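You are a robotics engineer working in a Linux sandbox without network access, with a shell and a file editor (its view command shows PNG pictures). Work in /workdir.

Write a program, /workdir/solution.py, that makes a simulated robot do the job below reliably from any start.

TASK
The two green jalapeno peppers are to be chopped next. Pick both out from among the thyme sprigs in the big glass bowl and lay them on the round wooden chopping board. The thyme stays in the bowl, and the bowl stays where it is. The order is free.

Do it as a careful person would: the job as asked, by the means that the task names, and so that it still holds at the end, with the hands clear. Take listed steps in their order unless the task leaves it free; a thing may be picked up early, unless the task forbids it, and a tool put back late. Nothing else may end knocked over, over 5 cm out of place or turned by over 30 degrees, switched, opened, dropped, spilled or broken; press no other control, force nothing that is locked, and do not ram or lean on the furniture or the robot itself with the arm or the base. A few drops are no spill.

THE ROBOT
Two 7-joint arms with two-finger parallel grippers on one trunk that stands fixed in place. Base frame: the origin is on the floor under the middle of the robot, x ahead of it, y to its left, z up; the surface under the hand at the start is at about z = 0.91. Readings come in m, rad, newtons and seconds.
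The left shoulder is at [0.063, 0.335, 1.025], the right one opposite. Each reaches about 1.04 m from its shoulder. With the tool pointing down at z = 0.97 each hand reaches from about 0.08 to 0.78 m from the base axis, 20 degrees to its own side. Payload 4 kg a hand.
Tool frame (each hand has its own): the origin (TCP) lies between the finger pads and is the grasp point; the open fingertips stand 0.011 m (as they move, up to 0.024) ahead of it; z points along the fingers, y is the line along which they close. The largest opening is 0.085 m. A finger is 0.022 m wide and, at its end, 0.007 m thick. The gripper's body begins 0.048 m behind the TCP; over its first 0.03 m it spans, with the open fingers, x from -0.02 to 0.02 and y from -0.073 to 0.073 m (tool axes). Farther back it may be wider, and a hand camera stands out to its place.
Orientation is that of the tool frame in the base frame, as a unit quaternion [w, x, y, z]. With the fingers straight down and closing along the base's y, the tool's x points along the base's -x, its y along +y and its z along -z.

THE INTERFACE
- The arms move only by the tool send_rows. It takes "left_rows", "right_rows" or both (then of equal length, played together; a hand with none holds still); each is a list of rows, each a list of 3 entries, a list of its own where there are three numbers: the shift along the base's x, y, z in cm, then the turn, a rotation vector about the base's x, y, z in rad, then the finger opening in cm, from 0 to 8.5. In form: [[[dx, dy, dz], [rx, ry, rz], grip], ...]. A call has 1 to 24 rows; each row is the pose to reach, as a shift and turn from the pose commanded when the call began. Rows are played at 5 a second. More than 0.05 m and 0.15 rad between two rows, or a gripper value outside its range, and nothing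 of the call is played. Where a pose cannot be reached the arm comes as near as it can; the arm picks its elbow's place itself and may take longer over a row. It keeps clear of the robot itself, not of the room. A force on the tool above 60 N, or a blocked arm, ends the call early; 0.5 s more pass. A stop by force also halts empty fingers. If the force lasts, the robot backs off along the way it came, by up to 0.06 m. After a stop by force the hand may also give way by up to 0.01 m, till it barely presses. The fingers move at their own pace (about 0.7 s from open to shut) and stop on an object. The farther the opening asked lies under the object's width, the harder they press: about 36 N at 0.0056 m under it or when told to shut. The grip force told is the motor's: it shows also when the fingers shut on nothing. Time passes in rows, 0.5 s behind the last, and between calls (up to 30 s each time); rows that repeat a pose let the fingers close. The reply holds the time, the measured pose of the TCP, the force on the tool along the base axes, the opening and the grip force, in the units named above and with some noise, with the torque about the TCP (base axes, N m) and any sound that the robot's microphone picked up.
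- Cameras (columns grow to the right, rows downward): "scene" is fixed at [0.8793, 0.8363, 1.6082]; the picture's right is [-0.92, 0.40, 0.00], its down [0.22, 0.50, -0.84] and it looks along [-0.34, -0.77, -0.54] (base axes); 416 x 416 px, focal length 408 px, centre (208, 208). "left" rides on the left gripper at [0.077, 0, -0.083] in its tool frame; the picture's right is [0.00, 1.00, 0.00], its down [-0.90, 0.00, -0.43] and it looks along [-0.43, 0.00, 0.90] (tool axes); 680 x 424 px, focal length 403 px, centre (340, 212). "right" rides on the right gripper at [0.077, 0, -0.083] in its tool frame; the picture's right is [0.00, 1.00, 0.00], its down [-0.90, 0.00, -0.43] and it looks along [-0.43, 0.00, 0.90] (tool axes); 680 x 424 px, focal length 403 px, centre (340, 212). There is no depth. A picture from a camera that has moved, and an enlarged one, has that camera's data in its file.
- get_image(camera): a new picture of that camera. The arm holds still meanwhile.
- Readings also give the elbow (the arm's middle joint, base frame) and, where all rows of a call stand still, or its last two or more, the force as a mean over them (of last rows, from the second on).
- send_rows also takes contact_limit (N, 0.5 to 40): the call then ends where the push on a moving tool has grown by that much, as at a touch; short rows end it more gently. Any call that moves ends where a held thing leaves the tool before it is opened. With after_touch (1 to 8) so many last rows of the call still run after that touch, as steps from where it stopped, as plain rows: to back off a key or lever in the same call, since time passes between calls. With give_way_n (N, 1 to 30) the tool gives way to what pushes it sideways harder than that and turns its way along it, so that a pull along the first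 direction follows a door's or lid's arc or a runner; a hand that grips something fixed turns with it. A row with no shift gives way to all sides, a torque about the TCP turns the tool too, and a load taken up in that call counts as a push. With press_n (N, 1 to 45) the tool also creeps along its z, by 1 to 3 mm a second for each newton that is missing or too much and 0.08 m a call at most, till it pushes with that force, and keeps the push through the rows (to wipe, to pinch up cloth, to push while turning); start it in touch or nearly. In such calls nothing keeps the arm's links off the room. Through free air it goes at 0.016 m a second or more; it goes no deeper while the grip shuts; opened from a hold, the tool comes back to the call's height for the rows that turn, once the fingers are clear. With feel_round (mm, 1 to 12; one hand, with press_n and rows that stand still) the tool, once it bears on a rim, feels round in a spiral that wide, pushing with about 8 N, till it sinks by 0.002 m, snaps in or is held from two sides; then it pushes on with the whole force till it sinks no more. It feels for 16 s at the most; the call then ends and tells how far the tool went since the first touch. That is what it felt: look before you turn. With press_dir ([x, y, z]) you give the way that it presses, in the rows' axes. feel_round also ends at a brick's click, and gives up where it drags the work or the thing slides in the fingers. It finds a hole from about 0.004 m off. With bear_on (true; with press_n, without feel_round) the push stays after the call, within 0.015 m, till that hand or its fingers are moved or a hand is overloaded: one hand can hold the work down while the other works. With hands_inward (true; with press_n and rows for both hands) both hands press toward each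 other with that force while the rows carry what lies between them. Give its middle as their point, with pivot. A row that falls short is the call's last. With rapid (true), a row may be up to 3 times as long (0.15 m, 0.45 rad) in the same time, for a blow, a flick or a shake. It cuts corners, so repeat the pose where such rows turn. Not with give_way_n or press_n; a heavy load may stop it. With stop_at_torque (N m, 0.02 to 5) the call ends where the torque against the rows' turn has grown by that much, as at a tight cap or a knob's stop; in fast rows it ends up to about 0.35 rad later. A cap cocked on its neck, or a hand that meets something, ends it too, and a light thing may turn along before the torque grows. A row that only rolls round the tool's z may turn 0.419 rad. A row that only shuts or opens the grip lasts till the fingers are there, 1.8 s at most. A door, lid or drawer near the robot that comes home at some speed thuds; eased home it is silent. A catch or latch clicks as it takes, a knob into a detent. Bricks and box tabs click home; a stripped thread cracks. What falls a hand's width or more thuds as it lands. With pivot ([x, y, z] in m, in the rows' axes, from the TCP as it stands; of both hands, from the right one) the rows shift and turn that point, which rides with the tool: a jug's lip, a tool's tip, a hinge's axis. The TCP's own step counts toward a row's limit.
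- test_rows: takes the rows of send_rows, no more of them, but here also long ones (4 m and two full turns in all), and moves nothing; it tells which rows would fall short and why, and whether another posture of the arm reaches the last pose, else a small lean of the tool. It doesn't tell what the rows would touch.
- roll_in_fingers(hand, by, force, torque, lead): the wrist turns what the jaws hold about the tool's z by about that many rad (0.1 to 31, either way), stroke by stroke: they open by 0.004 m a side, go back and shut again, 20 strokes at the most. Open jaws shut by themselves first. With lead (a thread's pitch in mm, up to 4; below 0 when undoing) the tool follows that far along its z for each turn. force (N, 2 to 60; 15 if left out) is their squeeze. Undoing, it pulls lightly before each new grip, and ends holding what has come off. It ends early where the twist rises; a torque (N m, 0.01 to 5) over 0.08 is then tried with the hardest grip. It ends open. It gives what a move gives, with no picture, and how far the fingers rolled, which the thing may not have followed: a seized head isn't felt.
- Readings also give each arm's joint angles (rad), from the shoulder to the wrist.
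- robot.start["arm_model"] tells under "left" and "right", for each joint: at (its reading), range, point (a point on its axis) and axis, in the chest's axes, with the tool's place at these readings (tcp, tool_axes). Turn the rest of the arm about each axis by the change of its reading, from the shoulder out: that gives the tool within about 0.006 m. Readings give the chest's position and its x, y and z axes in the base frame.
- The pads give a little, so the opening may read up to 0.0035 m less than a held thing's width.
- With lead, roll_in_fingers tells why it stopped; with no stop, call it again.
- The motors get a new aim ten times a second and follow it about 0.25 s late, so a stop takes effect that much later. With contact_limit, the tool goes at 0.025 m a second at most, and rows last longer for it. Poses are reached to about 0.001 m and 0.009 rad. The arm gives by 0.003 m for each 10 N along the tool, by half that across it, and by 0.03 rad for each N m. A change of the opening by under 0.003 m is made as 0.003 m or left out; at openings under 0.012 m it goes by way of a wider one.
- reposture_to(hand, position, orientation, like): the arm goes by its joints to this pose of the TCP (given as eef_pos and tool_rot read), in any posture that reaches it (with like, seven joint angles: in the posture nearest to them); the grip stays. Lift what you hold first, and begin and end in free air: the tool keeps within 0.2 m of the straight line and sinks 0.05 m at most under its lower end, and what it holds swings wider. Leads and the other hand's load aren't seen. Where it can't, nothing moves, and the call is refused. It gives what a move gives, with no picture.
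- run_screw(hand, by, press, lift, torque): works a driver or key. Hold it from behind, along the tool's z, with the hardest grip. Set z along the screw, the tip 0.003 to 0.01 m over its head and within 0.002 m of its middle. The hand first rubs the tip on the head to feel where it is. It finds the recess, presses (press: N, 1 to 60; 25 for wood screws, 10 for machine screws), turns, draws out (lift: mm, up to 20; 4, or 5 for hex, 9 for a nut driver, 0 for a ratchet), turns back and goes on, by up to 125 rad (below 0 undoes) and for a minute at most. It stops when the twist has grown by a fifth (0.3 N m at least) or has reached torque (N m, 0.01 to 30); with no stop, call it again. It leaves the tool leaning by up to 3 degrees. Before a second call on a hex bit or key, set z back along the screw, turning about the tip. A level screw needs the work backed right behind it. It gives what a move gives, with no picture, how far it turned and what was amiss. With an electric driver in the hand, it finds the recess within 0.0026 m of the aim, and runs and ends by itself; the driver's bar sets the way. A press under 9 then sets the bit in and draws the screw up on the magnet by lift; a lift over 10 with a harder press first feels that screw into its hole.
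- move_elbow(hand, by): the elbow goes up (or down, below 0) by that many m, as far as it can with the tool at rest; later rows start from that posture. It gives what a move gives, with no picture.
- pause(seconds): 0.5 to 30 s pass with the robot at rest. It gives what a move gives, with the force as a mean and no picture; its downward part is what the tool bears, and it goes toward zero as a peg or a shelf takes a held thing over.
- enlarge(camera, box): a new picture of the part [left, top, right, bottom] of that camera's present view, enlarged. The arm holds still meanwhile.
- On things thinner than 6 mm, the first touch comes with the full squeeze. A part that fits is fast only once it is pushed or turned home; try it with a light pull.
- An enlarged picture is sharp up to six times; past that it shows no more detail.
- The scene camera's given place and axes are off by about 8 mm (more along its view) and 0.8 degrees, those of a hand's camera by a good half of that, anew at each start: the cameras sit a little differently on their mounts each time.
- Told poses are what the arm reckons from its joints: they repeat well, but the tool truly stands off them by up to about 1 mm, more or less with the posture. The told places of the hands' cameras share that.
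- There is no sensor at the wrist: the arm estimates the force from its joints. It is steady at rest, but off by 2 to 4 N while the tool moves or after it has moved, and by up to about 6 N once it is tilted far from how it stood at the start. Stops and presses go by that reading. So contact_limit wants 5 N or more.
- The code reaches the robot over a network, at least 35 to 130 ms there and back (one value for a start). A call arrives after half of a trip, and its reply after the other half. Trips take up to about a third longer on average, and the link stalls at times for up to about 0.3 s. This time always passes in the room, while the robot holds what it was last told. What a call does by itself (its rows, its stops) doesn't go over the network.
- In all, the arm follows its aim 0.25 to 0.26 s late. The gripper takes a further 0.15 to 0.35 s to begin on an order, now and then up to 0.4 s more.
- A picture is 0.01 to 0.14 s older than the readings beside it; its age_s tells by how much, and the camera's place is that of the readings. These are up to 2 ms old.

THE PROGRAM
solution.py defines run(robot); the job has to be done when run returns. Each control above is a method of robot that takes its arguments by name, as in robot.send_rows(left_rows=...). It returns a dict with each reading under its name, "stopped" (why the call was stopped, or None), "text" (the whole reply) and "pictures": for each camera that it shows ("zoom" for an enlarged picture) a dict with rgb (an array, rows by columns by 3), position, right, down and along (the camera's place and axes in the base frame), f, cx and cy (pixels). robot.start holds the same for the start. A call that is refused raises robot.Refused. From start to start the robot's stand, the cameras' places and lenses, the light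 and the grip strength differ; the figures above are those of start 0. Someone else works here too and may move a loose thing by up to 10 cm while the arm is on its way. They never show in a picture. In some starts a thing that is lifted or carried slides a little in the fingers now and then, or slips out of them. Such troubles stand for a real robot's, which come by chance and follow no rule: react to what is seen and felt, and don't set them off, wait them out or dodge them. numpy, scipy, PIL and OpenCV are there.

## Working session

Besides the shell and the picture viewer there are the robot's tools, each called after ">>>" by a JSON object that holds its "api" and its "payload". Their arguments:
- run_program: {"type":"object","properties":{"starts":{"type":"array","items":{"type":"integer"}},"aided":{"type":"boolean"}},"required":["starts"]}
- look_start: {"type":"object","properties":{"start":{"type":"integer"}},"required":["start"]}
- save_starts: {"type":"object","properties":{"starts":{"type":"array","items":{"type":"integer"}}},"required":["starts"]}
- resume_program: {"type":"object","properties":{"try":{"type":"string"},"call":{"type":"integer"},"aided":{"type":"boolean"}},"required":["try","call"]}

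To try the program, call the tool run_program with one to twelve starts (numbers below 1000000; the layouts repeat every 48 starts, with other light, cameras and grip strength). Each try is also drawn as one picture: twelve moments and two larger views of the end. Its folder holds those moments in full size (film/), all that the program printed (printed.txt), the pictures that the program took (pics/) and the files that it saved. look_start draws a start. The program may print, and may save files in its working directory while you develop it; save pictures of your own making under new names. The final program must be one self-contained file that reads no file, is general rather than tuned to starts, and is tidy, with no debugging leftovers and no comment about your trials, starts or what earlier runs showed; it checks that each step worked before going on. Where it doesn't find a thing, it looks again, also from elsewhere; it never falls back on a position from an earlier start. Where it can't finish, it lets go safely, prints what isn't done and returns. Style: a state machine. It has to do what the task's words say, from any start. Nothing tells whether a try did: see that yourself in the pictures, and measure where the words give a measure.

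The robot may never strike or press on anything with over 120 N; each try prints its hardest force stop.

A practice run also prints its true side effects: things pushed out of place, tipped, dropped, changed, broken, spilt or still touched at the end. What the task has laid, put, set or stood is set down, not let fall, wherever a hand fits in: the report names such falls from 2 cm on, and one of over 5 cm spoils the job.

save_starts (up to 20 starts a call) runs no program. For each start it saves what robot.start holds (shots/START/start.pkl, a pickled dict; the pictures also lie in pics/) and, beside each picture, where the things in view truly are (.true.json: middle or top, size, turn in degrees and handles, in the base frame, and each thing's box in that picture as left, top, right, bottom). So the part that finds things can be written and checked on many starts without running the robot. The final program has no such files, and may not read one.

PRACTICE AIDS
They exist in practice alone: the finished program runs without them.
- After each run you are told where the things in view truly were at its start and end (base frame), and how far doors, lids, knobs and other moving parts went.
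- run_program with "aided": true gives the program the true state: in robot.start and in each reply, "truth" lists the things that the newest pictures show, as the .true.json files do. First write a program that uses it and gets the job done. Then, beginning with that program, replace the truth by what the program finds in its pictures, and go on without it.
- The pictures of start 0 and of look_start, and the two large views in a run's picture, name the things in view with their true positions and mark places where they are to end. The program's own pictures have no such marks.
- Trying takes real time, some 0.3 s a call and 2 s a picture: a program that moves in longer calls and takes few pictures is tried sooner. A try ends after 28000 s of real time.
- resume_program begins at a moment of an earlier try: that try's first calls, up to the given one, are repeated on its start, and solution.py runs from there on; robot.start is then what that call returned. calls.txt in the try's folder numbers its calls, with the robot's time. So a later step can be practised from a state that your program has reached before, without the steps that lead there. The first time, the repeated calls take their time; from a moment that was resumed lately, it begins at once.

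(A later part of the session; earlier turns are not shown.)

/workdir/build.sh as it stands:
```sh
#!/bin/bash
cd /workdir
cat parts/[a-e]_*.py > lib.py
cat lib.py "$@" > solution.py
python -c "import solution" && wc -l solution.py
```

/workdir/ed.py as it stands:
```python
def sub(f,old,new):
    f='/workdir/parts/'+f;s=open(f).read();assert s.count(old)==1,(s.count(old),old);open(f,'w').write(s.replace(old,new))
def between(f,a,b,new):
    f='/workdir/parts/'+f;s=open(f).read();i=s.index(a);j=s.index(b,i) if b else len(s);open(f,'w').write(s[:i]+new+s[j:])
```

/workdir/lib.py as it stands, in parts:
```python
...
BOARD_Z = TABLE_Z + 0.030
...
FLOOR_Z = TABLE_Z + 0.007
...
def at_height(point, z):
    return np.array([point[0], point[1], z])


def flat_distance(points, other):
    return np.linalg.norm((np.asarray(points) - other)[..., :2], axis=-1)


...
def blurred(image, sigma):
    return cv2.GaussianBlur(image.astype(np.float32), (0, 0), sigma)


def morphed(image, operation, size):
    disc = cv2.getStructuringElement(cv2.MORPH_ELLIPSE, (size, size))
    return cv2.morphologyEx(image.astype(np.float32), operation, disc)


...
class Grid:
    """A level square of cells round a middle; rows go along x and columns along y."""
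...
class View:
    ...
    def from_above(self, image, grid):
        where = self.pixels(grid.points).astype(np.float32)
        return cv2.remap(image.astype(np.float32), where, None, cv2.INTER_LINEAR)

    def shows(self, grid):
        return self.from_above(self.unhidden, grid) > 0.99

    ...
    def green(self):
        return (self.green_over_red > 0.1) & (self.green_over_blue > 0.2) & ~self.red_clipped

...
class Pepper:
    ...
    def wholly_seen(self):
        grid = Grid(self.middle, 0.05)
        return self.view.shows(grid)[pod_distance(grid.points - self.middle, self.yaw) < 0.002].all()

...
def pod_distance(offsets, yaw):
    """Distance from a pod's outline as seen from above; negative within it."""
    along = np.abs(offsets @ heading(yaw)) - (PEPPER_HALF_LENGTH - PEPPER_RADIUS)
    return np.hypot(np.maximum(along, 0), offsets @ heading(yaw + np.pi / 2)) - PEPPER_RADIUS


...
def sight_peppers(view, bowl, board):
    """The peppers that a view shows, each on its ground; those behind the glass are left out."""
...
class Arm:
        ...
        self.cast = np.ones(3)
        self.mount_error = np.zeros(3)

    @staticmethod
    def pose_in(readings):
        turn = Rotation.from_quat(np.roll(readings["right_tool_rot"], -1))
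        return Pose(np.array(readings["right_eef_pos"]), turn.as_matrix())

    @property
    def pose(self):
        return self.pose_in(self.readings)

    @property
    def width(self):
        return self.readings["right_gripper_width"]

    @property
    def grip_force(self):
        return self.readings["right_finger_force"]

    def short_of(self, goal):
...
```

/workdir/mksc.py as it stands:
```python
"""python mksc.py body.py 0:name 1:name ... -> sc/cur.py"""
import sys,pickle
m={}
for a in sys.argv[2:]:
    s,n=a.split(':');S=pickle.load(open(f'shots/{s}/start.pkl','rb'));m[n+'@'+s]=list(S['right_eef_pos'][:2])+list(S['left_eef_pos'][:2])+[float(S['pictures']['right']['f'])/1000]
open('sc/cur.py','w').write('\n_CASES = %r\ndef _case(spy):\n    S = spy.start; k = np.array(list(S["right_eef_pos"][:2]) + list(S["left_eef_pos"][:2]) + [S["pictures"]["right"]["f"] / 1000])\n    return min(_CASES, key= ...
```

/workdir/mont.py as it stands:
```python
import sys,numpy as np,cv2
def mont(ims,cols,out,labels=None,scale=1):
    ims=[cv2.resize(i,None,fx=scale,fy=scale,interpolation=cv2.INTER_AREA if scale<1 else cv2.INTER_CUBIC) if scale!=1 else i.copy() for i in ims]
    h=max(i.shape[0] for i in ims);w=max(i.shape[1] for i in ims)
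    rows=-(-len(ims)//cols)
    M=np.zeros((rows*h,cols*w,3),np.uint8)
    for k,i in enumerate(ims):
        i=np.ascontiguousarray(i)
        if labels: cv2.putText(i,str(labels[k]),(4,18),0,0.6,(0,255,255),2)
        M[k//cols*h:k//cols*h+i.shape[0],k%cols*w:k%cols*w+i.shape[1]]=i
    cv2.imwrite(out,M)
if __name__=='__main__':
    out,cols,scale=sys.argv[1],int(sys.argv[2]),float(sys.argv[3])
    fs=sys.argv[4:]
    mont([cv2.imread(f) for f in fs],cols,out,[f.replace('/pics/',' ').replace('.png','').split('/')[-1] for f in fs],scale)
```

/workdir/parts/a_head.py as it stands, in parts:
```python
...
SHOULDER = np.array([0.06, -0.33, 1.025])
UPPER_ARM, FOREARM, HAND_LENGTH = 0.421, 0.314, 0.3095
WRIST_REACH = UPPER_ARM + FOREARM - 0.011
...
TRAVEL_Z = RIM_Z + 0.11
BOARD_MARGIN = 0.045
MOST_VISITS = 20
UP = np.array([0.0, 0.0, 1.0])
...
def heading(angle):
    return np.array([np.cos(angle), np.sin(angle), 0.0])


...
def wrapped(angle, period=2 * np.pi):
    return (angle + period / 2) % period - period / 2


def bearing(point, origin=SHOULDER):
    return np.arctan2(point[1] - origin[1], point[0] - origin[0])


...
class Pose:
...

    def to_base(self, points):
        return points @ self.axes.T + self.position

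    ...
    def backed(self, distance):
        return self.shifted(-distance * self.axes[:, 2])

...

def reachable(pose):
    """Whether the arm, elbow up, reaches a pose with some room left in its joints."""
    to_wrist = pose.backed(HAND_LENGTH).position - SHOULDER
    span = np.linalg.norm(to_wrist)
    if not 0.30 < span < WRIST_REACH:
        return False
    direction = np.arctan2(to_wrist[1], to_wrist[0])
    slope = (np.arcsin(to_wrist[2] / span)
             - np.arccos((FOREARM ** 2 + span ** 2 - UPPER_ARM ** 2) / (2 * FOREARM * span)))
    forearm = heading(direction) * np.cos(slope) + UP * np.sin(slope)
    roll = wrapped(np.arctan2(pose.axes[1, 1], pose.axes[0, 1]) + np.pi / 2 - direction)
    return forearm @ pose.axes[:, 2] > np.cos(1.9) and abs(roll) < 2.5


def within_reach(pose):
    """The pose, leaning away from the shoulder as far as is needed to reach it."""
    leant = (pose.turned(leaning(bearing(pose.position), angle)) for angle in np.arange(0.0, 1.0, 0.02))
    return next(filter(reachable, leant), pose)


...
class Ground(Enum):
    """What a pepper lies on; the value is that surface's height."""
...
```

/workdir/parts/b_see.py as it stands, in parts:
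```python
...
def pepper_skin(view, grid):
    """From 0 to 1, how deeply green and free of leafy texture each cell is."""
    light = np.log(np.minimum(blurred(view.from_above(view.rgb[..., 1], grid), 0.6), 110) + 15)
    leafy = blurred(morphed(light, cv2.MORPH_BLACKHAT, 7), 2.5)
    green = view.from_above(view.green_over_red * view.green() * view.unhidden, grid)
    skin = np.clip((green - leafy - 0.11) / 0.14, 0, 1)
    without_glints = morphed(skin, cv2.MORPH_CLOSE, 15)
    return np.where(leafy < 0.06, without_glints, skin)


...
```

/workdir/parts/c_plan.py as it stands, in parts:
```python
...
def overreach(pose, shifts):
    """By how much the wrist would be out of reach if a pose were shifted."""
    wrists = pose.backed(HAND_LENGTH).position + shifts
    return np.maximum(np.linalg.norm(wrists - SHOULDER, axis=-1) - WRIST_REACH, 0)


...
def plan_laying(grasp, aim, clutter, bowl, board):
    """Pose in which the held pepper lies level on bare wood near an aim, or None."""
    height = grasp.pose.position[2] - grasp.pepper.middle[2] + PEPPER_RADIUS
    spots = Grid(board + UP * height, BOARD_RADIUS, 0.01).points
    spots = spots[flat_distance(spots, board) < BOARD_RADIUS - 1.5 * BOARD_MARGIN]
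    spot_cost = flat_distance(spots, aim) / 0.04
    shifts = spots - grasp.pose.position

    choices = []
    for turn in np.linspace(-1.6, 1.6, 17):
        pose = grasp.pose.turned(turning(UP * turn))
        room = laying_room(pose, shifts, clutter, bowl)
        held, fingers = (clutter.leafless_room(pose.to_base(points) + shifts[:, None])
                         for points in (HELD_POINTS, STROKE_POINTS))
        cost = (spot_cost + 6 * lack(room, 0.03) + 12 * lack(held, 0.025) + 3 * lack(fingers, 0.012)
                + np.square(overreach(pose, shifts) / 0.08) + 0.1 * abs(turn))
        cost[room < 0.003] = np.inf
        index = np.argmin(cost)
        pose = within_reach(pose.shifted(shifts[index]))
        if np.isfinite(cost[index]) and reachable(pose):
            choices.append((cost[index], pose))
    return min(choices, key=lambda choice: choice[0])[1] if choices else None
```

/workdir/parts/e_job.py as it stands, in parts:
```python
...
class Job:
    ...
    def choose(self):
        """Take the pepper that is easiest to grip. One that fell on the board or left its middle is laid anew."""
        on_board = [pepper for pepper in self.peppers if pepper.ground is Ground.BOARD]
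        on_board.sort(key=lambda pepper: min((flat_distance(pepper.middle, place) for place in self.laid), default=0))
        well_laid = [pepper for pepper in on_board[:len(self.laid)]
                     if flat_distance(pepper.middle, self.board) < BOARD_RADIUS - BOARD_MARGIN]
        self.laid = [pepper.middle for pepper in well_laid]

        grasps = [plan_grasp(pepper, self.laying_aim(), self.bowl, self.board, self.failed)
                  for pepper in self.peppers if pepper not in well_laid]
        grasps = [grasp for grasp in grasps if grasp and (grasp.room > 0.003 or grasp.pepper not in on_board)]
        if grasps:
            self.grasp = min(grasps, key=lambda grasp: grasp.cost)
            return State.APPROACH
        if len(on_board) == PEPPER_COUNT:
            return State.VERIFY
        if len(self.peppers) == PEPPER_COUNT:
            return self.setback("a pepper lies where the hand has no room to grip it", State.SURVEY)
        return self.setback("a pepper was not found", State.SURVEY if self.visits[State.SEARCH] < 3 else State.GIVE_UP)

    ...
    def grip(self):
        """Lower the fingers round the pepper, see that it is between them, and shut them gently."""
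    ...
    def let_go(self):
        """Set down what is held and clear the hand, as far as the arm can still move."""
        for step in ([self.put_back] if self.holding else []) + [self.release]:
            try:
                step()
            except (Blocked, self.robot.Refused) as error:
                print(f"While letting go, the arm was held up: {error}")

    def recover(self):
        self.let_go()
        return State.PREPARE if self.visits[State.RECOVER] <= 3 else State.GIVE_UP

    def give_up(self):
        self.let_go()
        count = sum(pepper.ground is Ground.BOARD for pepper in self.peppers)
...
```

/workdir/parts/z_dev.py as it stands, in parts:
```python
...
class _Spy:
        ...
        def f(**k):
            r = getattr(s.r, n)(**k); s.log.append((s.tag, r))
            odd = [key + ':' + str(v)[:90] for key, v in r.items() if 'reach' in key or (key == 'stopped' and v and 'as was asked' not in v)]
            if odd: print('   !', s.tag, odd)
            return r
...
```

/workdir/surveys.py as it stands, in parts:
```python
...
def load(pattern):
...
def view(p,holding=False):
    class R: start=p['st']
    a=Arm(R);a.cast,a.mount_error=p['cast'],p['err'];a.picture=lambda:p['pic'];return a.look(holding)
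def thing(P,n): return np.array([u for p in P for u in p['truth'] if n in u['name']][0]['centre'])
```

```bash
cd /workdir && cat > t17.py <<'E'
from surveys import *
import sys,lib
lib.LEAST_LIKENESS=.35
for pat in sys.argv[1:]:
  for d,P in load(pat):
    S=[p for p in P if p['tag'] in('survey','verify','search')];b=at_height(thing(P,'board'),BOARD_Z);w=at_height(thing(P,'mixing'),FLOOR_Z)
    T=[];F=[]
    for p in S:
        tr=[np.array(u['centre']) for u in p['truth'] if 'jala' in u['name']]
        for q in sight_peppers(view(p),w,b):
            ok=tr and flat_distance(tr,q.middle).min()<.025
            (T if ok else F).append((round(float(q.likeness),2),p['i'],q.ground.name,q.wholly_seen(),np.round((q.middle-b)[:2]*1000).astype(int).tolist()))
    print(d,'T',[t[:3] for t in sorted(t for t in T if t[3])[:2]],'F',[(f[0],f[1],f[2],f[4]) for f in sorted(F)[::-1][:2]])
E
python t17.py 'runs/018_*' 'runs/017_*' 'runs/011_*'
```

```text
018_start0 T [(0.41, 36, 'BOWL'), (0.42, 34, 'BOWL')] F [(0.72, 93, 'BOARD', [74, 90]), (0.72, 62, 'BOARD', [74, 90])]
018_start1 T [(0.36, 38, 'BOWL'), (0.38, 36, 'BOWL')] F [(0.68, 101, 'BOARD', [-65, 102]), (0.68, 95, 'BOARD', [-67, 96])]
018_start10 T [(0.81, 8, 'BOWL'), (0.81, 10, 'BOWL')] F [(0.68, 94, 'BOARD', [-62, 97]), (0.68, 6, 'BOARD', [-62, 98])]
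018_start11 T [(0.39, 35, 'BOWL'), (0.4, 37, 'BOWL')] F [(0.72, 65, 'BOARD', [30, 33]), (0.71, 95, 'BOARD', [6, 35])]
018_start2 T [(0.8, 8, 'BOWL'), (0.8, 10, 'BOWL')] F [(0.69, 8, 'BOARD', [31, 28]), (0.68, 102, 'BOARD', [-67, 103])]
018_start3 T [(0.79, 8, 'BOWL'), (0.81, 8, 'BOWL')] F [(0.77, 8, 'BOARD', [19, 35]), (0.68, 98, 'BOARD', [45, 47])]
018_start4 T [(0.8, 8, 'BOWL'), (0.82, 8, 'BOWL')] F [(0.68, 142, 'BOARD', [47, 52]), (0.68, 72, 'BOARD', [47, 50])]
018_start5 T [(0.79, 8, 'BOWL'), (0.8, 10, 'BOWL')] F [(0.71, 65, 'BOARD', [68, 89]), (0.7, 79, 'BOARD', [72, 86])]
018_start6 T [(0.79, 10, 'BOWL'), (0.8, 8, 'BOWL')] F [(0.71, 6, 'BOARD', [70, 83]), (0.7, 97, 'BOARD', [71, 83])]
018_start7 T [(0.83, 8, 'BOWL'), (0.83, 102, 'BOARD')] F [(0.68, 102, 'BOARD', [-63, 100]), (0.68, 66, 'BOARD', [-67, 99])]
018_start8 T [(0.4, 101, 'BOARD'), (0.81, 8, 'BOWL')] F [(0.67, 68, 'BOARD', [-63, 104]), (0.67, 6, 'BOARD', [-63, 105])]
018_start9 T [(0.8, 8, 'BOWL'), (0.82, 10, 'BOWL')] F [(0.75, 67, 'BOARD', [2, 32]), (0.71, 37, 'BOARD', [7, 37])]
017_start23 T [(0.82, 8, 'BOWL'), (0.83, 8, 'BOWL')] F [(0.72, 8, 'BOARD', [43, 52]), (0.71, 69, 'BOARD', [47, 48])]
017_start24 T [(0.82, 8, 'BOWL'), (0.83, 8, 'BOWL')] F [(0.71, 8, 'BOARD', [48, 53]), (0.67, 39, 'BOARD', [23, 44])]
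017_start27 T [(0.81, 8, 'BOWL'), (0.82, 8, 'BOWL')] F [(0.7, 8, 'BOARD', [-1, 34]), (0.68, 75, 'BOARD', [-68, 102])]
017_start30 T [(0.79, 8, 'BOWL'), (0.82, 8, 'BOWL')] F [(0.68, 67, 'BOARD', [-69, 102]), (0.66, 73, 'BOARD', [-70, 98])]
017_start31 T [(0.82, 8, 'BOWL'), (0.83, 10, 'BOWL')] F [(0.68, 73, 'BOARD', [-65, 106]), (0.68, 67, 'BOARD', [-67, 98])]
017_start32 T [(0.81, 10, 'BOWL'), (0.82, 8, 'BOWL')] F [(0.7, 69, 'BOARD', [42, 55]), (0.67, 39, 'BOARD', [45, 52])]
017_start33 T [(0.77, 8, 'BOWL'), (0.8, 10, 'BOWL')] F [(0.75, 8, 'BOARD', [43, 57]), (0.71, 38, 'BOARD', [45, 60])]
017_start36 T [(0.76, 8, 'BOWL'), (0.8, 10, 'BOWL')] F [(0.71, 69, 'BOARD', [40, 51]), (0.7, 39, 'BOARD', [40, 50])]
011_start12 T [(0.8, 8, 'BOWL'), (0.83, 10, 'BOWL')] F [(0.73, 8, 'BOARD', [4, 26]), (0.7, 70, 'BOARD', [46, 71])]
011_start13 T [(0.8, 8, 'BOWL'), (0.83, 10, 'BOWL')] F [(0.72, 8, 'BOARD', [28, 32]), (0.67, 39, 'BOARD', [18, 45])]
011_start14 T [(0.8, 8, 'BOWL'), (0.82, 10, 'BOWL')] F [(0.74, 39, 'BOARD', [6, 27]), (0.73, 70, 'BOARD', [26, 40])]
011_start15 T [(0.77, 8, 'BOWL'), (0.8, 10, 'BOWL')] F [(0.79, 8, 'BOARD', [6, 31]), (0.78, 8, 'BOARD', [61, 48])]
011_start16 T [(0.78, 8, 'BOWL'), (0.82, 10, 'BOWL')] F [(0.71, 73, 'BOARD', [74, 84]), (0.68, 37, 'BOARD', [72, 85])]
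011_start21 T [(0.8, 10, 'BOWL'), (0.82, 8, 'BOWL')] F [(0.7, 75, 'BOARD', [75, 81]), (0.7, 69, 'BOARD', [74, 80])]
011_start29 T [(0.77, 8, 'BOWL'), (0.83, 10, 'BOWL')] F [(0.77, 8, 'BOARD', [12, 37]), (0.7, 69, 'BOARD', [1, 41])]
011_start7 T [(0.83, 8, 'BOWL'), (0.84, 10, 'BOWL')] F [(0.7, 69, 'BOARD', [45, 72]), (0.69, 6, 'BOARD', [-65, 102])]
```

```bash
cd /workdir && nproc && cat > t18.py <<'E'
from surveys import *
import sys,lib
from replay import top
from multiprocessing import Pool
lib.LEAST_LIKENESS=.45
def one(dd):
  cv2.setNumThreads(1);out=[]
  for d,P in load(dd):
    S=[p for p in P if p['tag'] in('survey','verify','search','approach')];b=at_height(thing(P,'board'),BOARD_Z);w=at_height(thing(P,'mixing'),FLOOR_Z)
    for p in S:
        tr=[np.array(u['centre']) for u in p['truth'] if 'jala' in u['name']];v=view(p)
        for q in sight_peppers(v,w,b):
            dist=flat_distance(tr,q.middle).min() if tr else 1
            g=Grid(q.middle,.05,.001);body=(pod_distance(g.points-q.middle,q.yaw)<-.003)&v.shows(g)
            out.append(dict(d=d,i=p['i'],tag=p['tag'],dist=dist,like=q.likeness,ground=q.ground.name,whole=q.wholly_seen(),rgb=v.from_above(v.rgb,g),body=body,gr=v.from_above(v.green_over_red,g),gb=v.from_above(v.green_over_blue,g),level=np.percentile(v.rgb[...,1],80),yaw=q.yaw,green=v.from_above(v.green(),g)))
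  return out
if __name__=='__main__':
    ds=[d for pat in sys.argv[1:] for d in sorted(glob.glob(pat))]
    R=sum(Pool(4).map(one,ds),[]);pickle.dump(R,open('cands.pkl','wb'));print(len(R))
E
time python t18.py 'runs/018_*' 'runs/017_*' 'runs/011_*' 'runs/013_*'
cat > t19.py <<'E'
import pickle,numpy as np,cv2
from lib import *
R=pickle.load(open('cands.pkl','rb'))
def feats(r):
    b=r['body'];L=np.log(r['rgb'][...,1]+15);hp=blurred(L,.8)-blurred(L,2.5)
    return dict(like=r['like'],light=np.median(r['rgb'][...,1][b])/r['level'],light25=np.percentile(r['rgb'][...,1][b],25)/r['level'],absl=np.median(r['rgb'][...,1][b]),gr=np.median(r['gr'][b]),gb=np.median(r['gb'][b]),hue=np.median(r['gr'][b]/np.maximum(r['gb'][b],.05)),tex=np.median(abs(hp[b])),bh=morphed(blurred(L,.6),cv2.MORPH_BLACKHAT,7)[b].mean(),chroma=np.median((r['rgb'][...,0]-r['rgb'][...,2])[b])/r['level'])
for n,sel in(('true bowl',lambda r:r['dist']<.012 and r['ground']=='BOWL'),('true other',lambda r:r['dist']<.012 and r['ground']!='BOWL'),('false board',lambda r:r['dist']>.03 and r['ground']=='BOARD'),('false bowl',lambda r:r['dist']>.03 and r['ground']=='BOWL'),('false table',lambda r:r['dist']>.03 and r['ground']=='TABLE')):
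    F=[feats(r) for r in R if sel(r)];print(n,len(F))
    if F:
        for k in F[0]: print('   %-8s'%k,np.round(np.percentile([f[k] for f in F],[0,2,50,98,100]),3))
E
python t19.py
```

```text
2
3153
true bowl 416
   like     [0.452 0.747 0.831 0.897 0.921]
   light    [0.319 0.424 0.484 0.541 0.563]
   light25  [0.251 0.351 0.406 0.468 0.502]
   absl     [ 61.792  74.477  94.799 123.936 134.757]
   gr       [0.316 0.405 0.438 0.47  0.476]
   gb       [0.562 0.744 0.848 0.994 1.028]
   hue      [0.43  0.452 0.504 0.554 0.583]
   tex      [0.015 0.02  0.025 0.045 0.068]
   bh       [0.018 0.02  0.03  0.049 0.065]
   chroma   [0.073 0.086 0.107 0.14  0.151]
true other 382
   like     [0.463 0.705 0.914 0.965 0.982]
   light    [0.372 0.417 0.538 0.607 0.632]
   light25  [0.33  0.347 0.444 0.511 0.526]
   absl     [ 58.793  75.816 104.545 137.461 152.812]
   gr       [0.229 0.331 0.402 0.449 0.471]
   gb       [0.703 0.807 0.967 1.133 1.167]
   hue      [0.33  0.357 0.434 0.512 0.626]
   tex      [0.013 0.017 0.025 0.044 0.061]
   bh       [0.012 0.016 0.025 0.045 0.051]
   chroma   [0.09  0.111 0.148 0.193 0.209]
false board 2238
   like     [0.45  0.453 0.573 0.701 0.791]
   light    [0.473 0.811 0.945 1.085 1.121]
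   light25  [0.392 0.591 0.758 0.898 0.945]
   absl     [ 82.788 145.796 186.626 234.443 251.182]
   gr       [0.158 0.186 0.238 0.29  0.309]
   gb       [0.802 1.287 1.695 2.05  2.308]
   hue      [0.098 0.121 0.143 0.174 0.29 ]
   tex      [0.029 0.05  0.078 0.132 0.194]
   bh       [0.032 0.068 0.115 0.178 0.226]
   chroma   [0.173 0.453 0.556 0.641 0.662]
false bowl 0
false table 99
   like     [0.454 0.467 0.597 0.632 0.764]
   light    [0.421 0.423 0.463 0.516 0.871]
   light25  [0.391 0.392 0.437 0.487 0.856]
   absl     [ 69.969  76.064  92.594 131.053 176.854]
   gr       [0.223 0.284 0.368 0.466 0.491]
   gb       [0.334 0.342 0.382 0.417 0.436]
   hue      [0.543 0.945 1.071 1.231 1.257]
   tex      [0.005 0.022 0.031 0.051 0.053]
   bh       [0.006 0.013 0.024 0.039 0.043]
   chroma   [-0.032 -0.029 -0.008  0.007  0.126]
real	2m12.240s
user	3m49.113s
sys	0m10.919s
```

```bash
cd /workdir && python - <<'E'
from ed import *
sub('b_see.py','''    """From 0 to 1, how deeply green and free of leafy texture each cell is."""
''','''    """From 0 to 1, how free of leafy texture and how deeply green, not yellowish or bluish, each cell is."""
''')
sub('b_see.py','''    green = view.from_above(view.green_over_red * view.green() * view.unhidden, grid)
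''','''    hue = view.green_over_red / np.maximum(view.green_over_blue, 0.1)
    green = view.from_above(view.green_over_red * view.green() * (0.24 < hue) * (hue < 0.8) * view.unhidden, grid)
''')
E
./build.sh parts/z_dev.py; time python t18.py 'runs/018_*' 'runs/017_*' 'runs/011_*' 'runs/013_*'; python t19.py | grep -E 'true|false|like'; python - <<'E'
import pickle,numpy as np
from mont import mont
import cv2
R=pickle.load(open('/workdir/cands.pkl','rb'))
S=sorted([r for r in R if (r['dist']<.012 and r['like']<.72) or r['dist']>=.012],key=lambda r:(r['dist']<.012,r['like']))
print(len(S))
S=S[:48]
mont([cv2.resize(np.clip(r['rgb'],0,255).astype(np.uint8)[...,::-1],None,fx=1.8,fy=1.8) for r in S],8,'/workdir/v/a.png',['%s %d %.2f %s'%(r['d'].replace('_start','/')[1:],r['i'],r['like'],'T' if r['dist']<.012 else 'F') for r in S])
E
```

```text
1089 solution.py
818
true bowl 414
   like     [0.452 0.752 0.829 0.895 0.921]
true other 381
   like     [0.452 0.699 0.878 0.945 0.957]
false board 2
   like     [0.453 0.454 0.49  0.525 0.526]
false bowl 0
false table 1
   like     [0.764 0.764 0.764 0.764 0.764]
38
real	1m38.544s
user	2m52.723s
sys	0m8.911s
```

View /workdir/v/a.png

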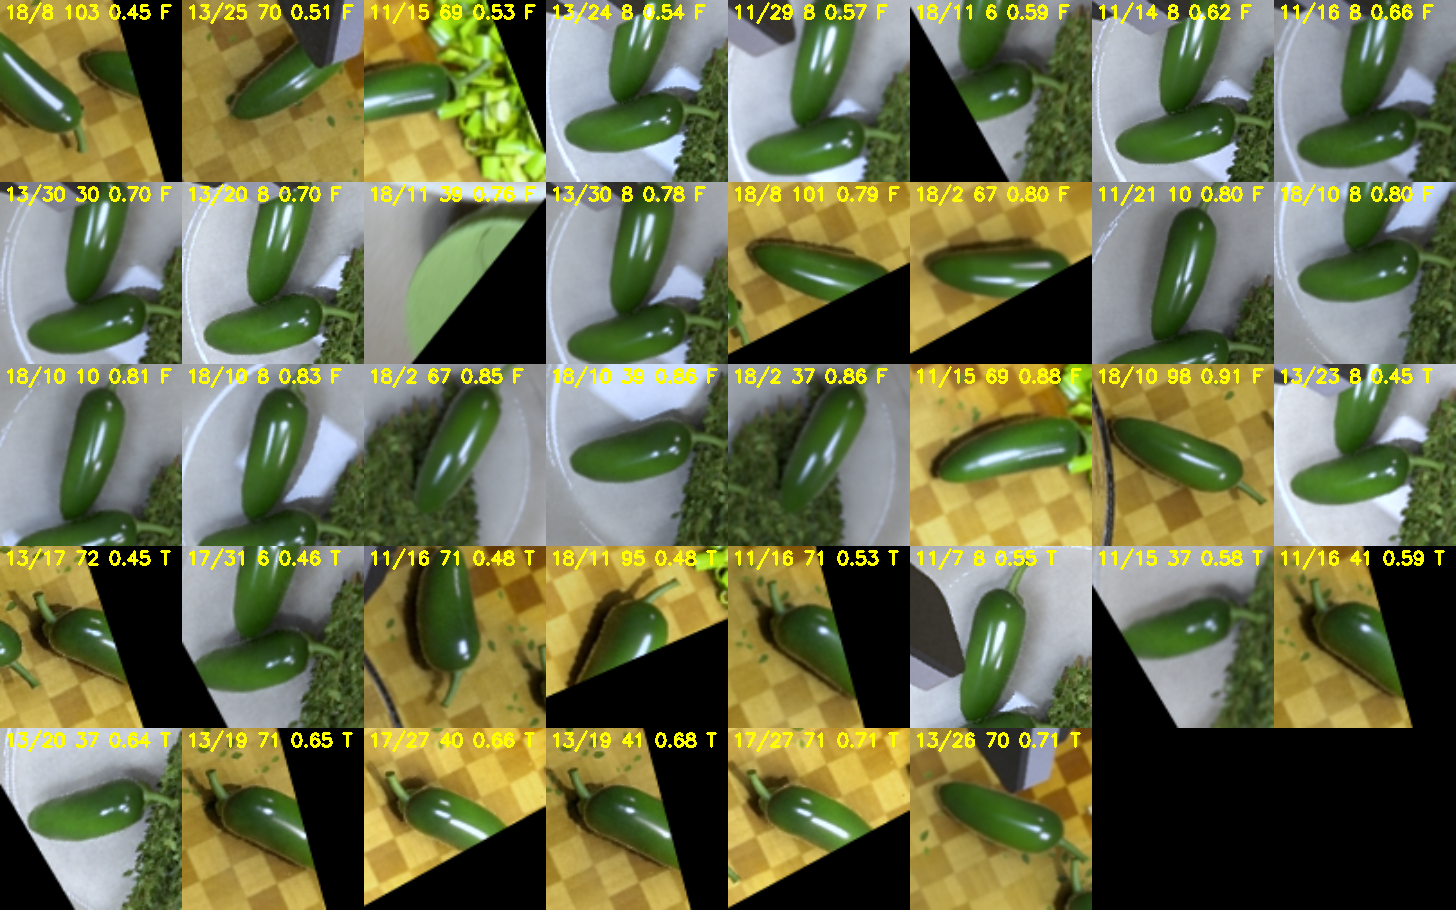

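```bash
cd /workdir && cat rel.py thy.py; python rel.py runs/018_* runs/017_* | cut -c1-260; python thy.py runs/018_start2 runs/018_start10 | cut -c1-300
```

```text
import pickle,sys,numpy as np
from scipy.spatial.transform import Rotation as R
for d in sys.argv[1:]:
    L=pickle.load(open(d+'/log.pkl','rb'));print(d)
    for i,(tag,r) in enumerate(L):
        if tag=='lay' and L[i+1][0]=='release':
            p=np.array(r['right_eef_pos']); A=R.from_quat(np.roll(r['right_tool_rot'],-1)).as_matrix()
            js=[u for u in r['truth'] if 'jala' in u['name']]
            sz=min(js,key=lambda u:np.linalg.norm(np.array(u['centre'])-p))['size'][0]
            out=[]
            for j in range(i-1,i+5):
                q=L[j][1]
                u=[u for u in q['truth'] if 'jala' in u['name'] and u['size'][0]==sz]
                if not u: continue
                u=u[0]; c=np.array(u['centre']); loc=(c-p)@A*1000
                out.append('%.0f,%.0f z%.0f y%.0f r%.0f'%(loc[0],loc[1],c[2]*1000-900,u['yaw'],u['tilt'])+(' w%.1f %.0fN'%(q['right_gripper_width']*1000,q['right_finger_force']) if 'right_eef_pos' in q and j<i+2 else '')+(' SOUND:'+str(q['sound']) if q.get('sound') else ''))
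            print(' ',sz,'pitch%.0f roll%.0f Fz%.0f'%(np.degrees(np.arcsin(A[2,0])),np.degrees(np.arcsin(A[2,1])),r['right_wrist_force'][2]),' | '.join(out))
import pickle,sys,numpy as np
for d in sys.argv[1:]:
    L=pickle.load(open(d+'/log.pkl','rb'));first={};last={};F=0
    for tag,r in L:
        if 'right_wrist_force' in r: F=max(F,np.linalg.norm(r['right_wrist_force']))
        for u in r.get('truth',[]):
            if 'thyme' in u['name']:
                k=tuple(u['size']);v=np.array([*np.array(u['centre'])*1000,u['yaw'],u['tilt']]);first.setdefault(k,v);last[k]=v
    D=np.array([last[k]-first[k] for k in first]);print(d,len(D),'thyme max |d| xyz,yaw,tilt',np.abs(D).max(0).round().tolist(),'F',round(F,1))
runs/018_start0
  0.099 pitch23 roll16 Fz2 -9,4 z72 y72 r167 | -16,-0 z53 y72 r168 w26.4 12N | -16,-0 z53 y72 r168 w28.4 0N | -16,-0 z53 y72 r168 | -16,-0 z53 y72 r168 | -16,-0 z53 y72 r168
  0.094 pitch10 roll10 Fz1 7,3 z72 y-122 r37 | 4,1 z57 y-125 r34 w26.0 11N | 4,1 z52 y-127 r33 w28.0 0N | 4,1 z52 y-127 r33 | 4,1 z52 y-127 r33 | 4,1 z52 y-127 r33
runs/018_start1
  0.099 pitch33 roll11 Fz1 -1,3 z72 y61 r88 | -12,-0 z54 y61 r87 w25.3 13N | -12,-0 z54 y63 r83 w25.5 0N | -13,-1 z53 y62 r76 | -13,-1 z53 y62 r76 | -13,-1 z53 y62 r76
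  0.094 pitch10 roll24 Fz1 8,7 z72 y-113 r38 | 4,0 z56 y-117 r36 w27.3 10N | 5,-1 z53 y-117 r26 w28.4 1N | 5,-2 z52 y-116 r32 | 6,-2 z52 y-116 r33 | 5,-1 z52 y-116 r30
runs/018_start10
  0.099 pitch22 roll6 Fz1 -3,2 z72 y60 r35 | -10,-0 z53 y60 r35 w24.0 18N | -10,-0 z52 y61 r36 w25.6 0N | -10,-0 z52 y61 r36 | -10,-0 z52 y61 r36 | -10,-0 z52 y61 r36
  0.094 pitch5 roll11 Fz2 13,4 z73 y-114 r42 | 12,-1 z56 y-115 r39 w26.4 13N | 11,-0 z52 y-117 r32 w28.1 0N | 12,-1 z52 y-117 r33 | 12,-1 z52 y-117 r33 | 12,-1 z52 y-117 r33
runs/018_start11
  0.094 pitch-18 roll30 Fz0 -2,11 z73 y-27 r40 | 2,1 z55 y-28 r40 w27.2 11N | 2,-0 z52 y-28 r31 w28.9 0N | 2,-0 z52 y-28 r32 | 2,-0 z52 y-28 r33 | 2,-0 z52 y-28 r33
  0.099 pitch27 roll16 Fz-0 -3,5 z72 y42 r168 | -10,0 z53 y42 r168 w27.2 12N | -10,0 z53 y42 r168 w28.6 1N | -10,0 z53 y42 r168 | -10,0 z53 y42 r168 | -10,0 z53 y42 r168
runs/018_start2
  0.094 pitch14 roll26 Fz-0 16,8 z74 y-89 r33 | 10,-0 z55 y-91 r31 w27.6 10N | 10,-0 z55 y-91 r31 w27.6 10N | 10,-1 z53 y-91 r26 | 10,-2 z52 y-90 r33 | 10,-2 z52 y-90 r33
  0.099 pitch0 roll-23 Fz1 1,-5 z68 y-93 r74 | 0,-1 z53 y-93 r74 w24.4 13N | 2,0 z53 y-93 r76 w25.5 0N | 2,0 z53 y-93 r76 | 2,0 z53 y-93 r76 | 2,0 z53 y-93 r76
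runs/018_start3
  0.099 pitch17 roll15 Fz3 -2,4 z70 y76 r34 | -7,-0 z52 y75 r35 w25.2 9N | -7,-0 z52 y75 r36 w25.6 1N | -7,-0 z52 y75 r36 | -7,-0 z52 y75 r36 | -7,-0 z52 y75 r36
  0.094 pitch10 roll2 Fz4 10,1 z72 y-148 r26 | 6,-0 z55 y-149 r25 w26.8 6N | 7,0 z53 y-150 r27 w29.3 0N | 7,-1 z52 y-150 r31 | 6,-1 z52 y-149 r33 | 6,-1 z52 y-149 r33
runs/018_start4
runs/018_start5
  0.094 pitch3 roll21 Fz0 11,7 z72 y-90 r28 | 10,0 z53 y-92 r26 w27.7 11N | 10,0 z53 y-92 r26 w28.4 0N | 10,0 z53 y-92 r28 | 10,0 z53 y-92 r28 | 10,0 z53 y-92 r28
runs/018_start6
  0.099 pitch43 roll7 Fz2 3,3 z68 y29 r35 | -7,-0 z52 y29 r34 w24.0 10N | -8,0 z52 y29 r36 w25.2 0N | -8,0 z52 y29 r36 | -8,0 z52 y29 r36 | -8,0 z52 y29 r36
  0.094 pitch10 roll23 Fz-0 11,8 z73 y-102 r37 | 8,1 z55 y-105 r35 w26.9 11N | 8,1 z53 y-106 r23 w28.7 0N | 8,-2 z52 y-105 r34 | 8,-1 z52 y-105 r30 | 8,-0 z53 y-105 r29
runs/018_start7
  0.099 pitch32 roll6 Fz-0 -6,3 z70 y61 r32 | -14,0 z53 y61 r31 w24.7 6N | -15,1 z52 y61 r36 w28.3 0N | -15,1 z52 y61 r36 | -15,1 z52 y61 r36 | -15,1 z52 y61 r36
  0.094 pitch20 roll7 Fz-0 6,2 z70 y-137 r15 | -1,0 z53 y-137 r15 w26.5 11N | -0,1 z53 y-137 r17 w28.3 0N | -0,1 z53 y-137 r18 | -0,1 z53 y-137 r18 | -0,1 z53 y-137 r18
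runs/018_start8
  0.094 pitch7 roll21 Fz1 10,5 z73 y-103 r31 | 8,-1 z53 y-105 r29 w26.7 16N | 8,-1 z53 y-105 r28 w28.8 0N | 8,-1 z53 y-105 r28 | 8,-1 z53 y-105 r28 | 8,-1 z53 y-105 r28
  0.099 pitch14 roll-5 Fz0 6,-3 z70 y-135 r58 | 3,-1 z54 y-135 r59 w23.7 12N | 3,-1 z53 y-134 r58 w25.5 0N | 3,-1 z53 y-134 r58 | 3,-1 z53 y-134 r58 | 3,-1 z53 y-134 r58
runs/018_start9
  0.094 pitch8 roll23 Fz1 13,8 z73 y-89 r34 | 11,-0 z53 y-94 r31 w27.3 8N | 11,-0 z53 y-94 r28 w29.2 0N | 11,-0 z53 y-94 r28 | 11,-0 z53 y-94 r28 | 11,-0 z53 y-94 r28
runs/017_start23
  0.099 pitch24 roll4 Fz2 -9,0 z70 y62 r37 | -15,-0 z53 y62 r37 w24.1 14N | -16,-0 z52 y61 r35 w25.6 1N | -16,-0 z52 y62 r36 | -16,-0 z52 y62 r36 | -16,-0 z52 y62 r36
  0.094 pitch6 roll4 Fz1 9,0 z69 y-117 r30 | 7,-1 z52 y-117 r31 w26.0 8N | 8,-1 z52 y-117 r33 w27.9 0N | 7,-1 z52 y-117 r33 | 7,-1 z52 y-117 r33 | 7,-1 z52 y-117 r33
runs/017_start24
  0.099 pitch28 roll4 Fz2 -8,2 z68 y62 r38 | -14,0 z52 y61 r36 w24.9 3N | -13,-0 z52 y61 r36 w28.3 0N | -13,-0 z52 y61 r36 | -13,-0 z52 y61 r36 | -13,-0 z52 y61 r36
  0.094 pitch12 roll12 Fz2 10,3 z71 y-113 r27 | 6,-0 z54 y-114 r26 w27.2 13N | 7,-0 z52 y-116 r30 w27.9 0N | 6,0 z53 y-116 r28 | 6,0 z53 y-116 r28 | 6,0 z53 y-116 r28
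runs/017_start27
  0.099 pitch32 roll6 Fz2 -9,1 z68 y63 r35 | -16,0 z55 y63 r35 w24.4 13N | -14,-0 z52 y60 r30 w25.2 2N | -14,-0 z52 y60 r28 | -14,-0 z52 y60 r28 | -14,-0 z52 y60 r28
  0.094 pitch14 roll16 Fz2 15,4 z74 y-113 r35 | 11,0 z56 y-115 r34 w26.8 9N | 10,-1 z52 y-115 r30 w28.8 0N | 10,-1 z53 y-115 r28 | 10,-1 z53 y-115 r28 | 10,-1 z53 y-115 r28
runs/017_start30
  0.099 pitch22 roll3 Fz1 -5,-0 z70 y62 r34 | -11,-0 z53 y62 r36 w24.5 12N | -12,-0 z52 y62 r36 w25.7 0N | -12,-0 z52 y62 r36 | -12,-0 z52 y62 r36 | -12,-0 z52 y62 r36
  0.094 pitch8 roll8 Fz2 13,2 z70 y-111 r32 | 10,-1 z54 y-111 r31 w26.4 8N | 10,0 z52 y-112 r31 w28.8 0N | 10,0 z53 y-113 r28 | 10,0 z53 y-113 r28 | 10,0 z53 y-113 r28
runs/017_start31
  0.099 pitch34 roll13 Fz1 -8,4 z69 y74 r30 | -15,0 z55 y73 r28 w24.4 12N | -17,1 z52 y74 r36 w25.5 1N | -17,1 z52 y74 r36 | -17,1 z52 y74 r36 | -17,1 z52 y74 r36
  0.094 pitch13 roll23 Fz0 6,4 z73 y-124 r44 | 4,0 z60 y-128 r43 w26.7 11N | 3,-1 z53 y-127 r24 w28.7 0N | 3,-2 z53 y-127 r26 | 3,-4 z52 y-127 r32 | 3,-3 z52 y-127 r31
runs/017_start32
  0.099 pitch32 roll6 Fz1 -6,2 z70 y61 r29 | -14,0 z54 y61 r29 w24.4 9N | -14,1 z52 y61 r36 w25.2 1N | -14,1 z52 y61 r36 | -14,1 z52 y61 r36 | -14,1 z52 y61 r36
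  0.094 pitch14 roll16 Fz3 9,5 z73 y-123 r32 | 5,1 z55 y-125 r31 w27.2 8N | 5,-0 z52 y-126 r33 w27.9 1N | 4,0 z52 y-126 r33 | 4,0 z52 y-126 r33 | 4,0 z52 y-126 r33
runs/017_start33
  0.099 pitch24 roll5 Fz-0 -8,1 z71 y62 r36 | -15,-0 z52 y62 r35 w24.8 4N | -16,-1 z52 y62 r36 w28.4 0N | -16,-1 z52 y62 r36 | -16,-1 z52 y62 r36 | -16,-1 z52 y62 r36
  0.094 pitch10 roll6 Fz0 12,0 z73 y-110 r32 | 8,-1 z55 y-112 r30 w26.5 10N | 8,1 z53 y-114 r29 w28.4 0N | 8,1 z53 y-114 r28 | 8,1 z53 y-114 r28 | 8,1 z53 y-114 r28
runs/017_start36
  0.099 pitch31 roll6 Fz4 -3,2 z71 y61 r32 | -12,1 z53 y61 r32 w24.5 8N | -13,1 z52 y61 r36 w25.7 1N | -13,1 z52 y61 r36 | -13,1 z52 y61 r36 | -13,1 z52 y61 r36
  0.094 pitch15 roll15 Fz4 13,5 z73 y-113 r31 | 9,1 z55 y-115 r29 w27.6 8N | 8,-1 z52 y-115 r31 w28.3 1N | 8,-0 z52 y-116 r33 | 8,-0 z52 y-116 r33 | 8,-0 z52 y-116 r33
runs/018_start2 7 thyme max |d| xyz,yaw,tilt [4.0, 6.0, 4.0, 5.0, 18.0] F 5.4
runs/018_start10 7 thyme max |d| xyz,yaw,tilt [10.0, 44.0, 3.0, 15.0, 16.0] F 5.3
```

```bash
cd /workdir && cat > thy2.py <<'E'
import pickle,sys,numpy as np
for d in sys.argv[1:]:
    L=pickle.load(open(d+'/log.pkl','rb'));last={};print(d)
    for i,(tag,r) in enumerate(L):
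        o=[]
        for u in r.get('truth',[]):
            if 'thyme' in u['name']:
                k=tuple(u['size']);v=np.array([*np.array(u['centre'])*1000,u['yaw'],u['tilt']])
                if k not in last: last[k]=v
                elif np.abs(v-last[k]).max()>3: o.append('%d:%s t%.0f'%(list(last).index(k),(v-last[k]).round().astype(int).tolist(),v[4]));last[k]=v
        if o: print('  ',i,tag,' '.join(o))
    print([k for k in last])
E
python thy2.py runs/018_start2 runs/018_start10 | cut -c1-330
```

```text
runs/018_start2
   27 lift 1:[-2, 6, -3, -2, -1] t13
   48 grip 3:[-3, 3, 0, 1, -4] t5
   51 lift 5:[0, 1, 0, -1, 5] t8
   77 grip 0:[0, 4, 0, 2, -3] t1
   78 grip 1:[1, 0, -1, -1, 15] t28 2:[0, -4, 0, 4, 1] t5
   79 grip 0:[0, -4, 0, 0, 1] t2 5:[0, -2, 0, 4, -6] t2
   81 grip 1:[-1, -1, 0, -1, 4] t32
[(0.132, 0.018, 0.028), (0.132, 0.02, 0.031), (0.132, 0.021, 0.025), (0.132, 0.02, 0.035), (0.132, 0.021, 0.036), (0.132, 0.019, 0.027), (0.132, 0.014, 0.03)]
runs/018_start10
   57 lift 0:[5, 22, 0, -13, -2] t12 6:[1, 11, 0, -8, -1] t0 5:[2, 12, 0, -10, -3] t0 3:[3, 13, 0, -15, 1] t5 4:[-6, 44, -3, -15, 15] t24 2:[-10, 39, 1, -11, -11] t3 1:[4, 22, 0, -12, 0] t4
[(0.132, 0.021, 0.036), (0.132, 0.018, 0.028), (0.132, 0.02, 0.031), (0.132, 0.021, 0.025), (0.132, 0.02, 0.035), (0.132, 0.019, 0.027), (0.132, 0.014, 0.03)]
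```

```bash
cd /workdir && python - <<'E'
from ed import *
between('a_head.py','def reachable(pose):','def within_reach','''def wrist_roll(pose):
    """How far the hand is rolled from having its camera face away from the shoulder."""
    return wrapped(np.arctan2(pose.axes[1, 1], pose.axes[0, 1]) + np.pi / 2 - bearing(pose.wrist))


def reachable(pose):
    """Whether the arm, elbow up, reaches a pose with some room left in its joints."""
    span = np.linalg.norm(pose.wrist - SHOULDER)
    if not 0.30 < span < WRIST_REACH:
        return False
    slope = (np.arcsin((pose.wrist[2] - SHOULDER[2]) / span)
             - np.arccos((FOREARM ** 2 + span ** 2 - UPPER_ARM ** 2) / (2 * FOREARM * span)))
    forearm = heading(bearing(pose.wrist)) * np.cos(slope) + UP * np.sin(slope)
    return forearm @ pose.axes[:, 2] > np.cos(1.9) and abs(wrist_roll(pose)) < 2.5


''')
sub('a_head.py','''    def to_base(self, points):''','''    @property
    def wrist(self):
        return self.backed(HAND_LENGTH).position

    def to_base(self, points):''')
sub('c_plan.py','''    wrists = pose.backed(HAND_LENGTH).position + shifts
    return np.maximum(np.linalg.norm(wrists - SHOULDER, axis=-1) - WRIST_REACH, 0)''','''    return np.maximum(np.linalg.norm(pose.wrist + shifts - SHOULDER, axis=-1) - WRIST_REACH, 0)''')
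sub('c_plan.py','''        if np.isfinite(cost[index]) and reachable(pose):''','''        if np.isfinite(cost[index]) and reachable(pose) and abs(wrist_roll(pose) - wrist_roll(grasp.pose)) < np.pi:''')
between('e_job.py','''        """Take the pepper that is easiest''','''        self.laid = [pepper.middle for pepper in well_laid]''','''        """Take the pepper that is easiest to grip. One that fell or rolled to its place on the board is laid anew."""
        on_board = [pepper for pepper in self.peppers if pepper.ground is Ground.BOARD]
        well_laid = [pepper for pepper in on_board
                     if any(flat_distance(pepper.middle, place) < 0.035 for place in self.laid)]
''')
sub('a_head.py','BOARD_MARGIN = 0.045','BOARD_MARGIN = 0.0675')
sub('c_plan.py','1.5 * BOARD_MARGIN','BOARD_MARGIN')
sub('e_job.py','''    def recover(self):
        self.let_go()
''','''    def recover(self):
        """Begin afresh after the arm was held up, and prefer another grasp."""
        self.let_go()
        if self.grasp:
            self.failed.append(self.grasp.entry.position)
''')
E
python mksc.py sc/slip.py 4:rim 5:counter 9:far 12:rim 13:counter 16:rim && ./build.sh parts/z_dev.py sc/cur.py
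```

```text
1128 solution.py
```

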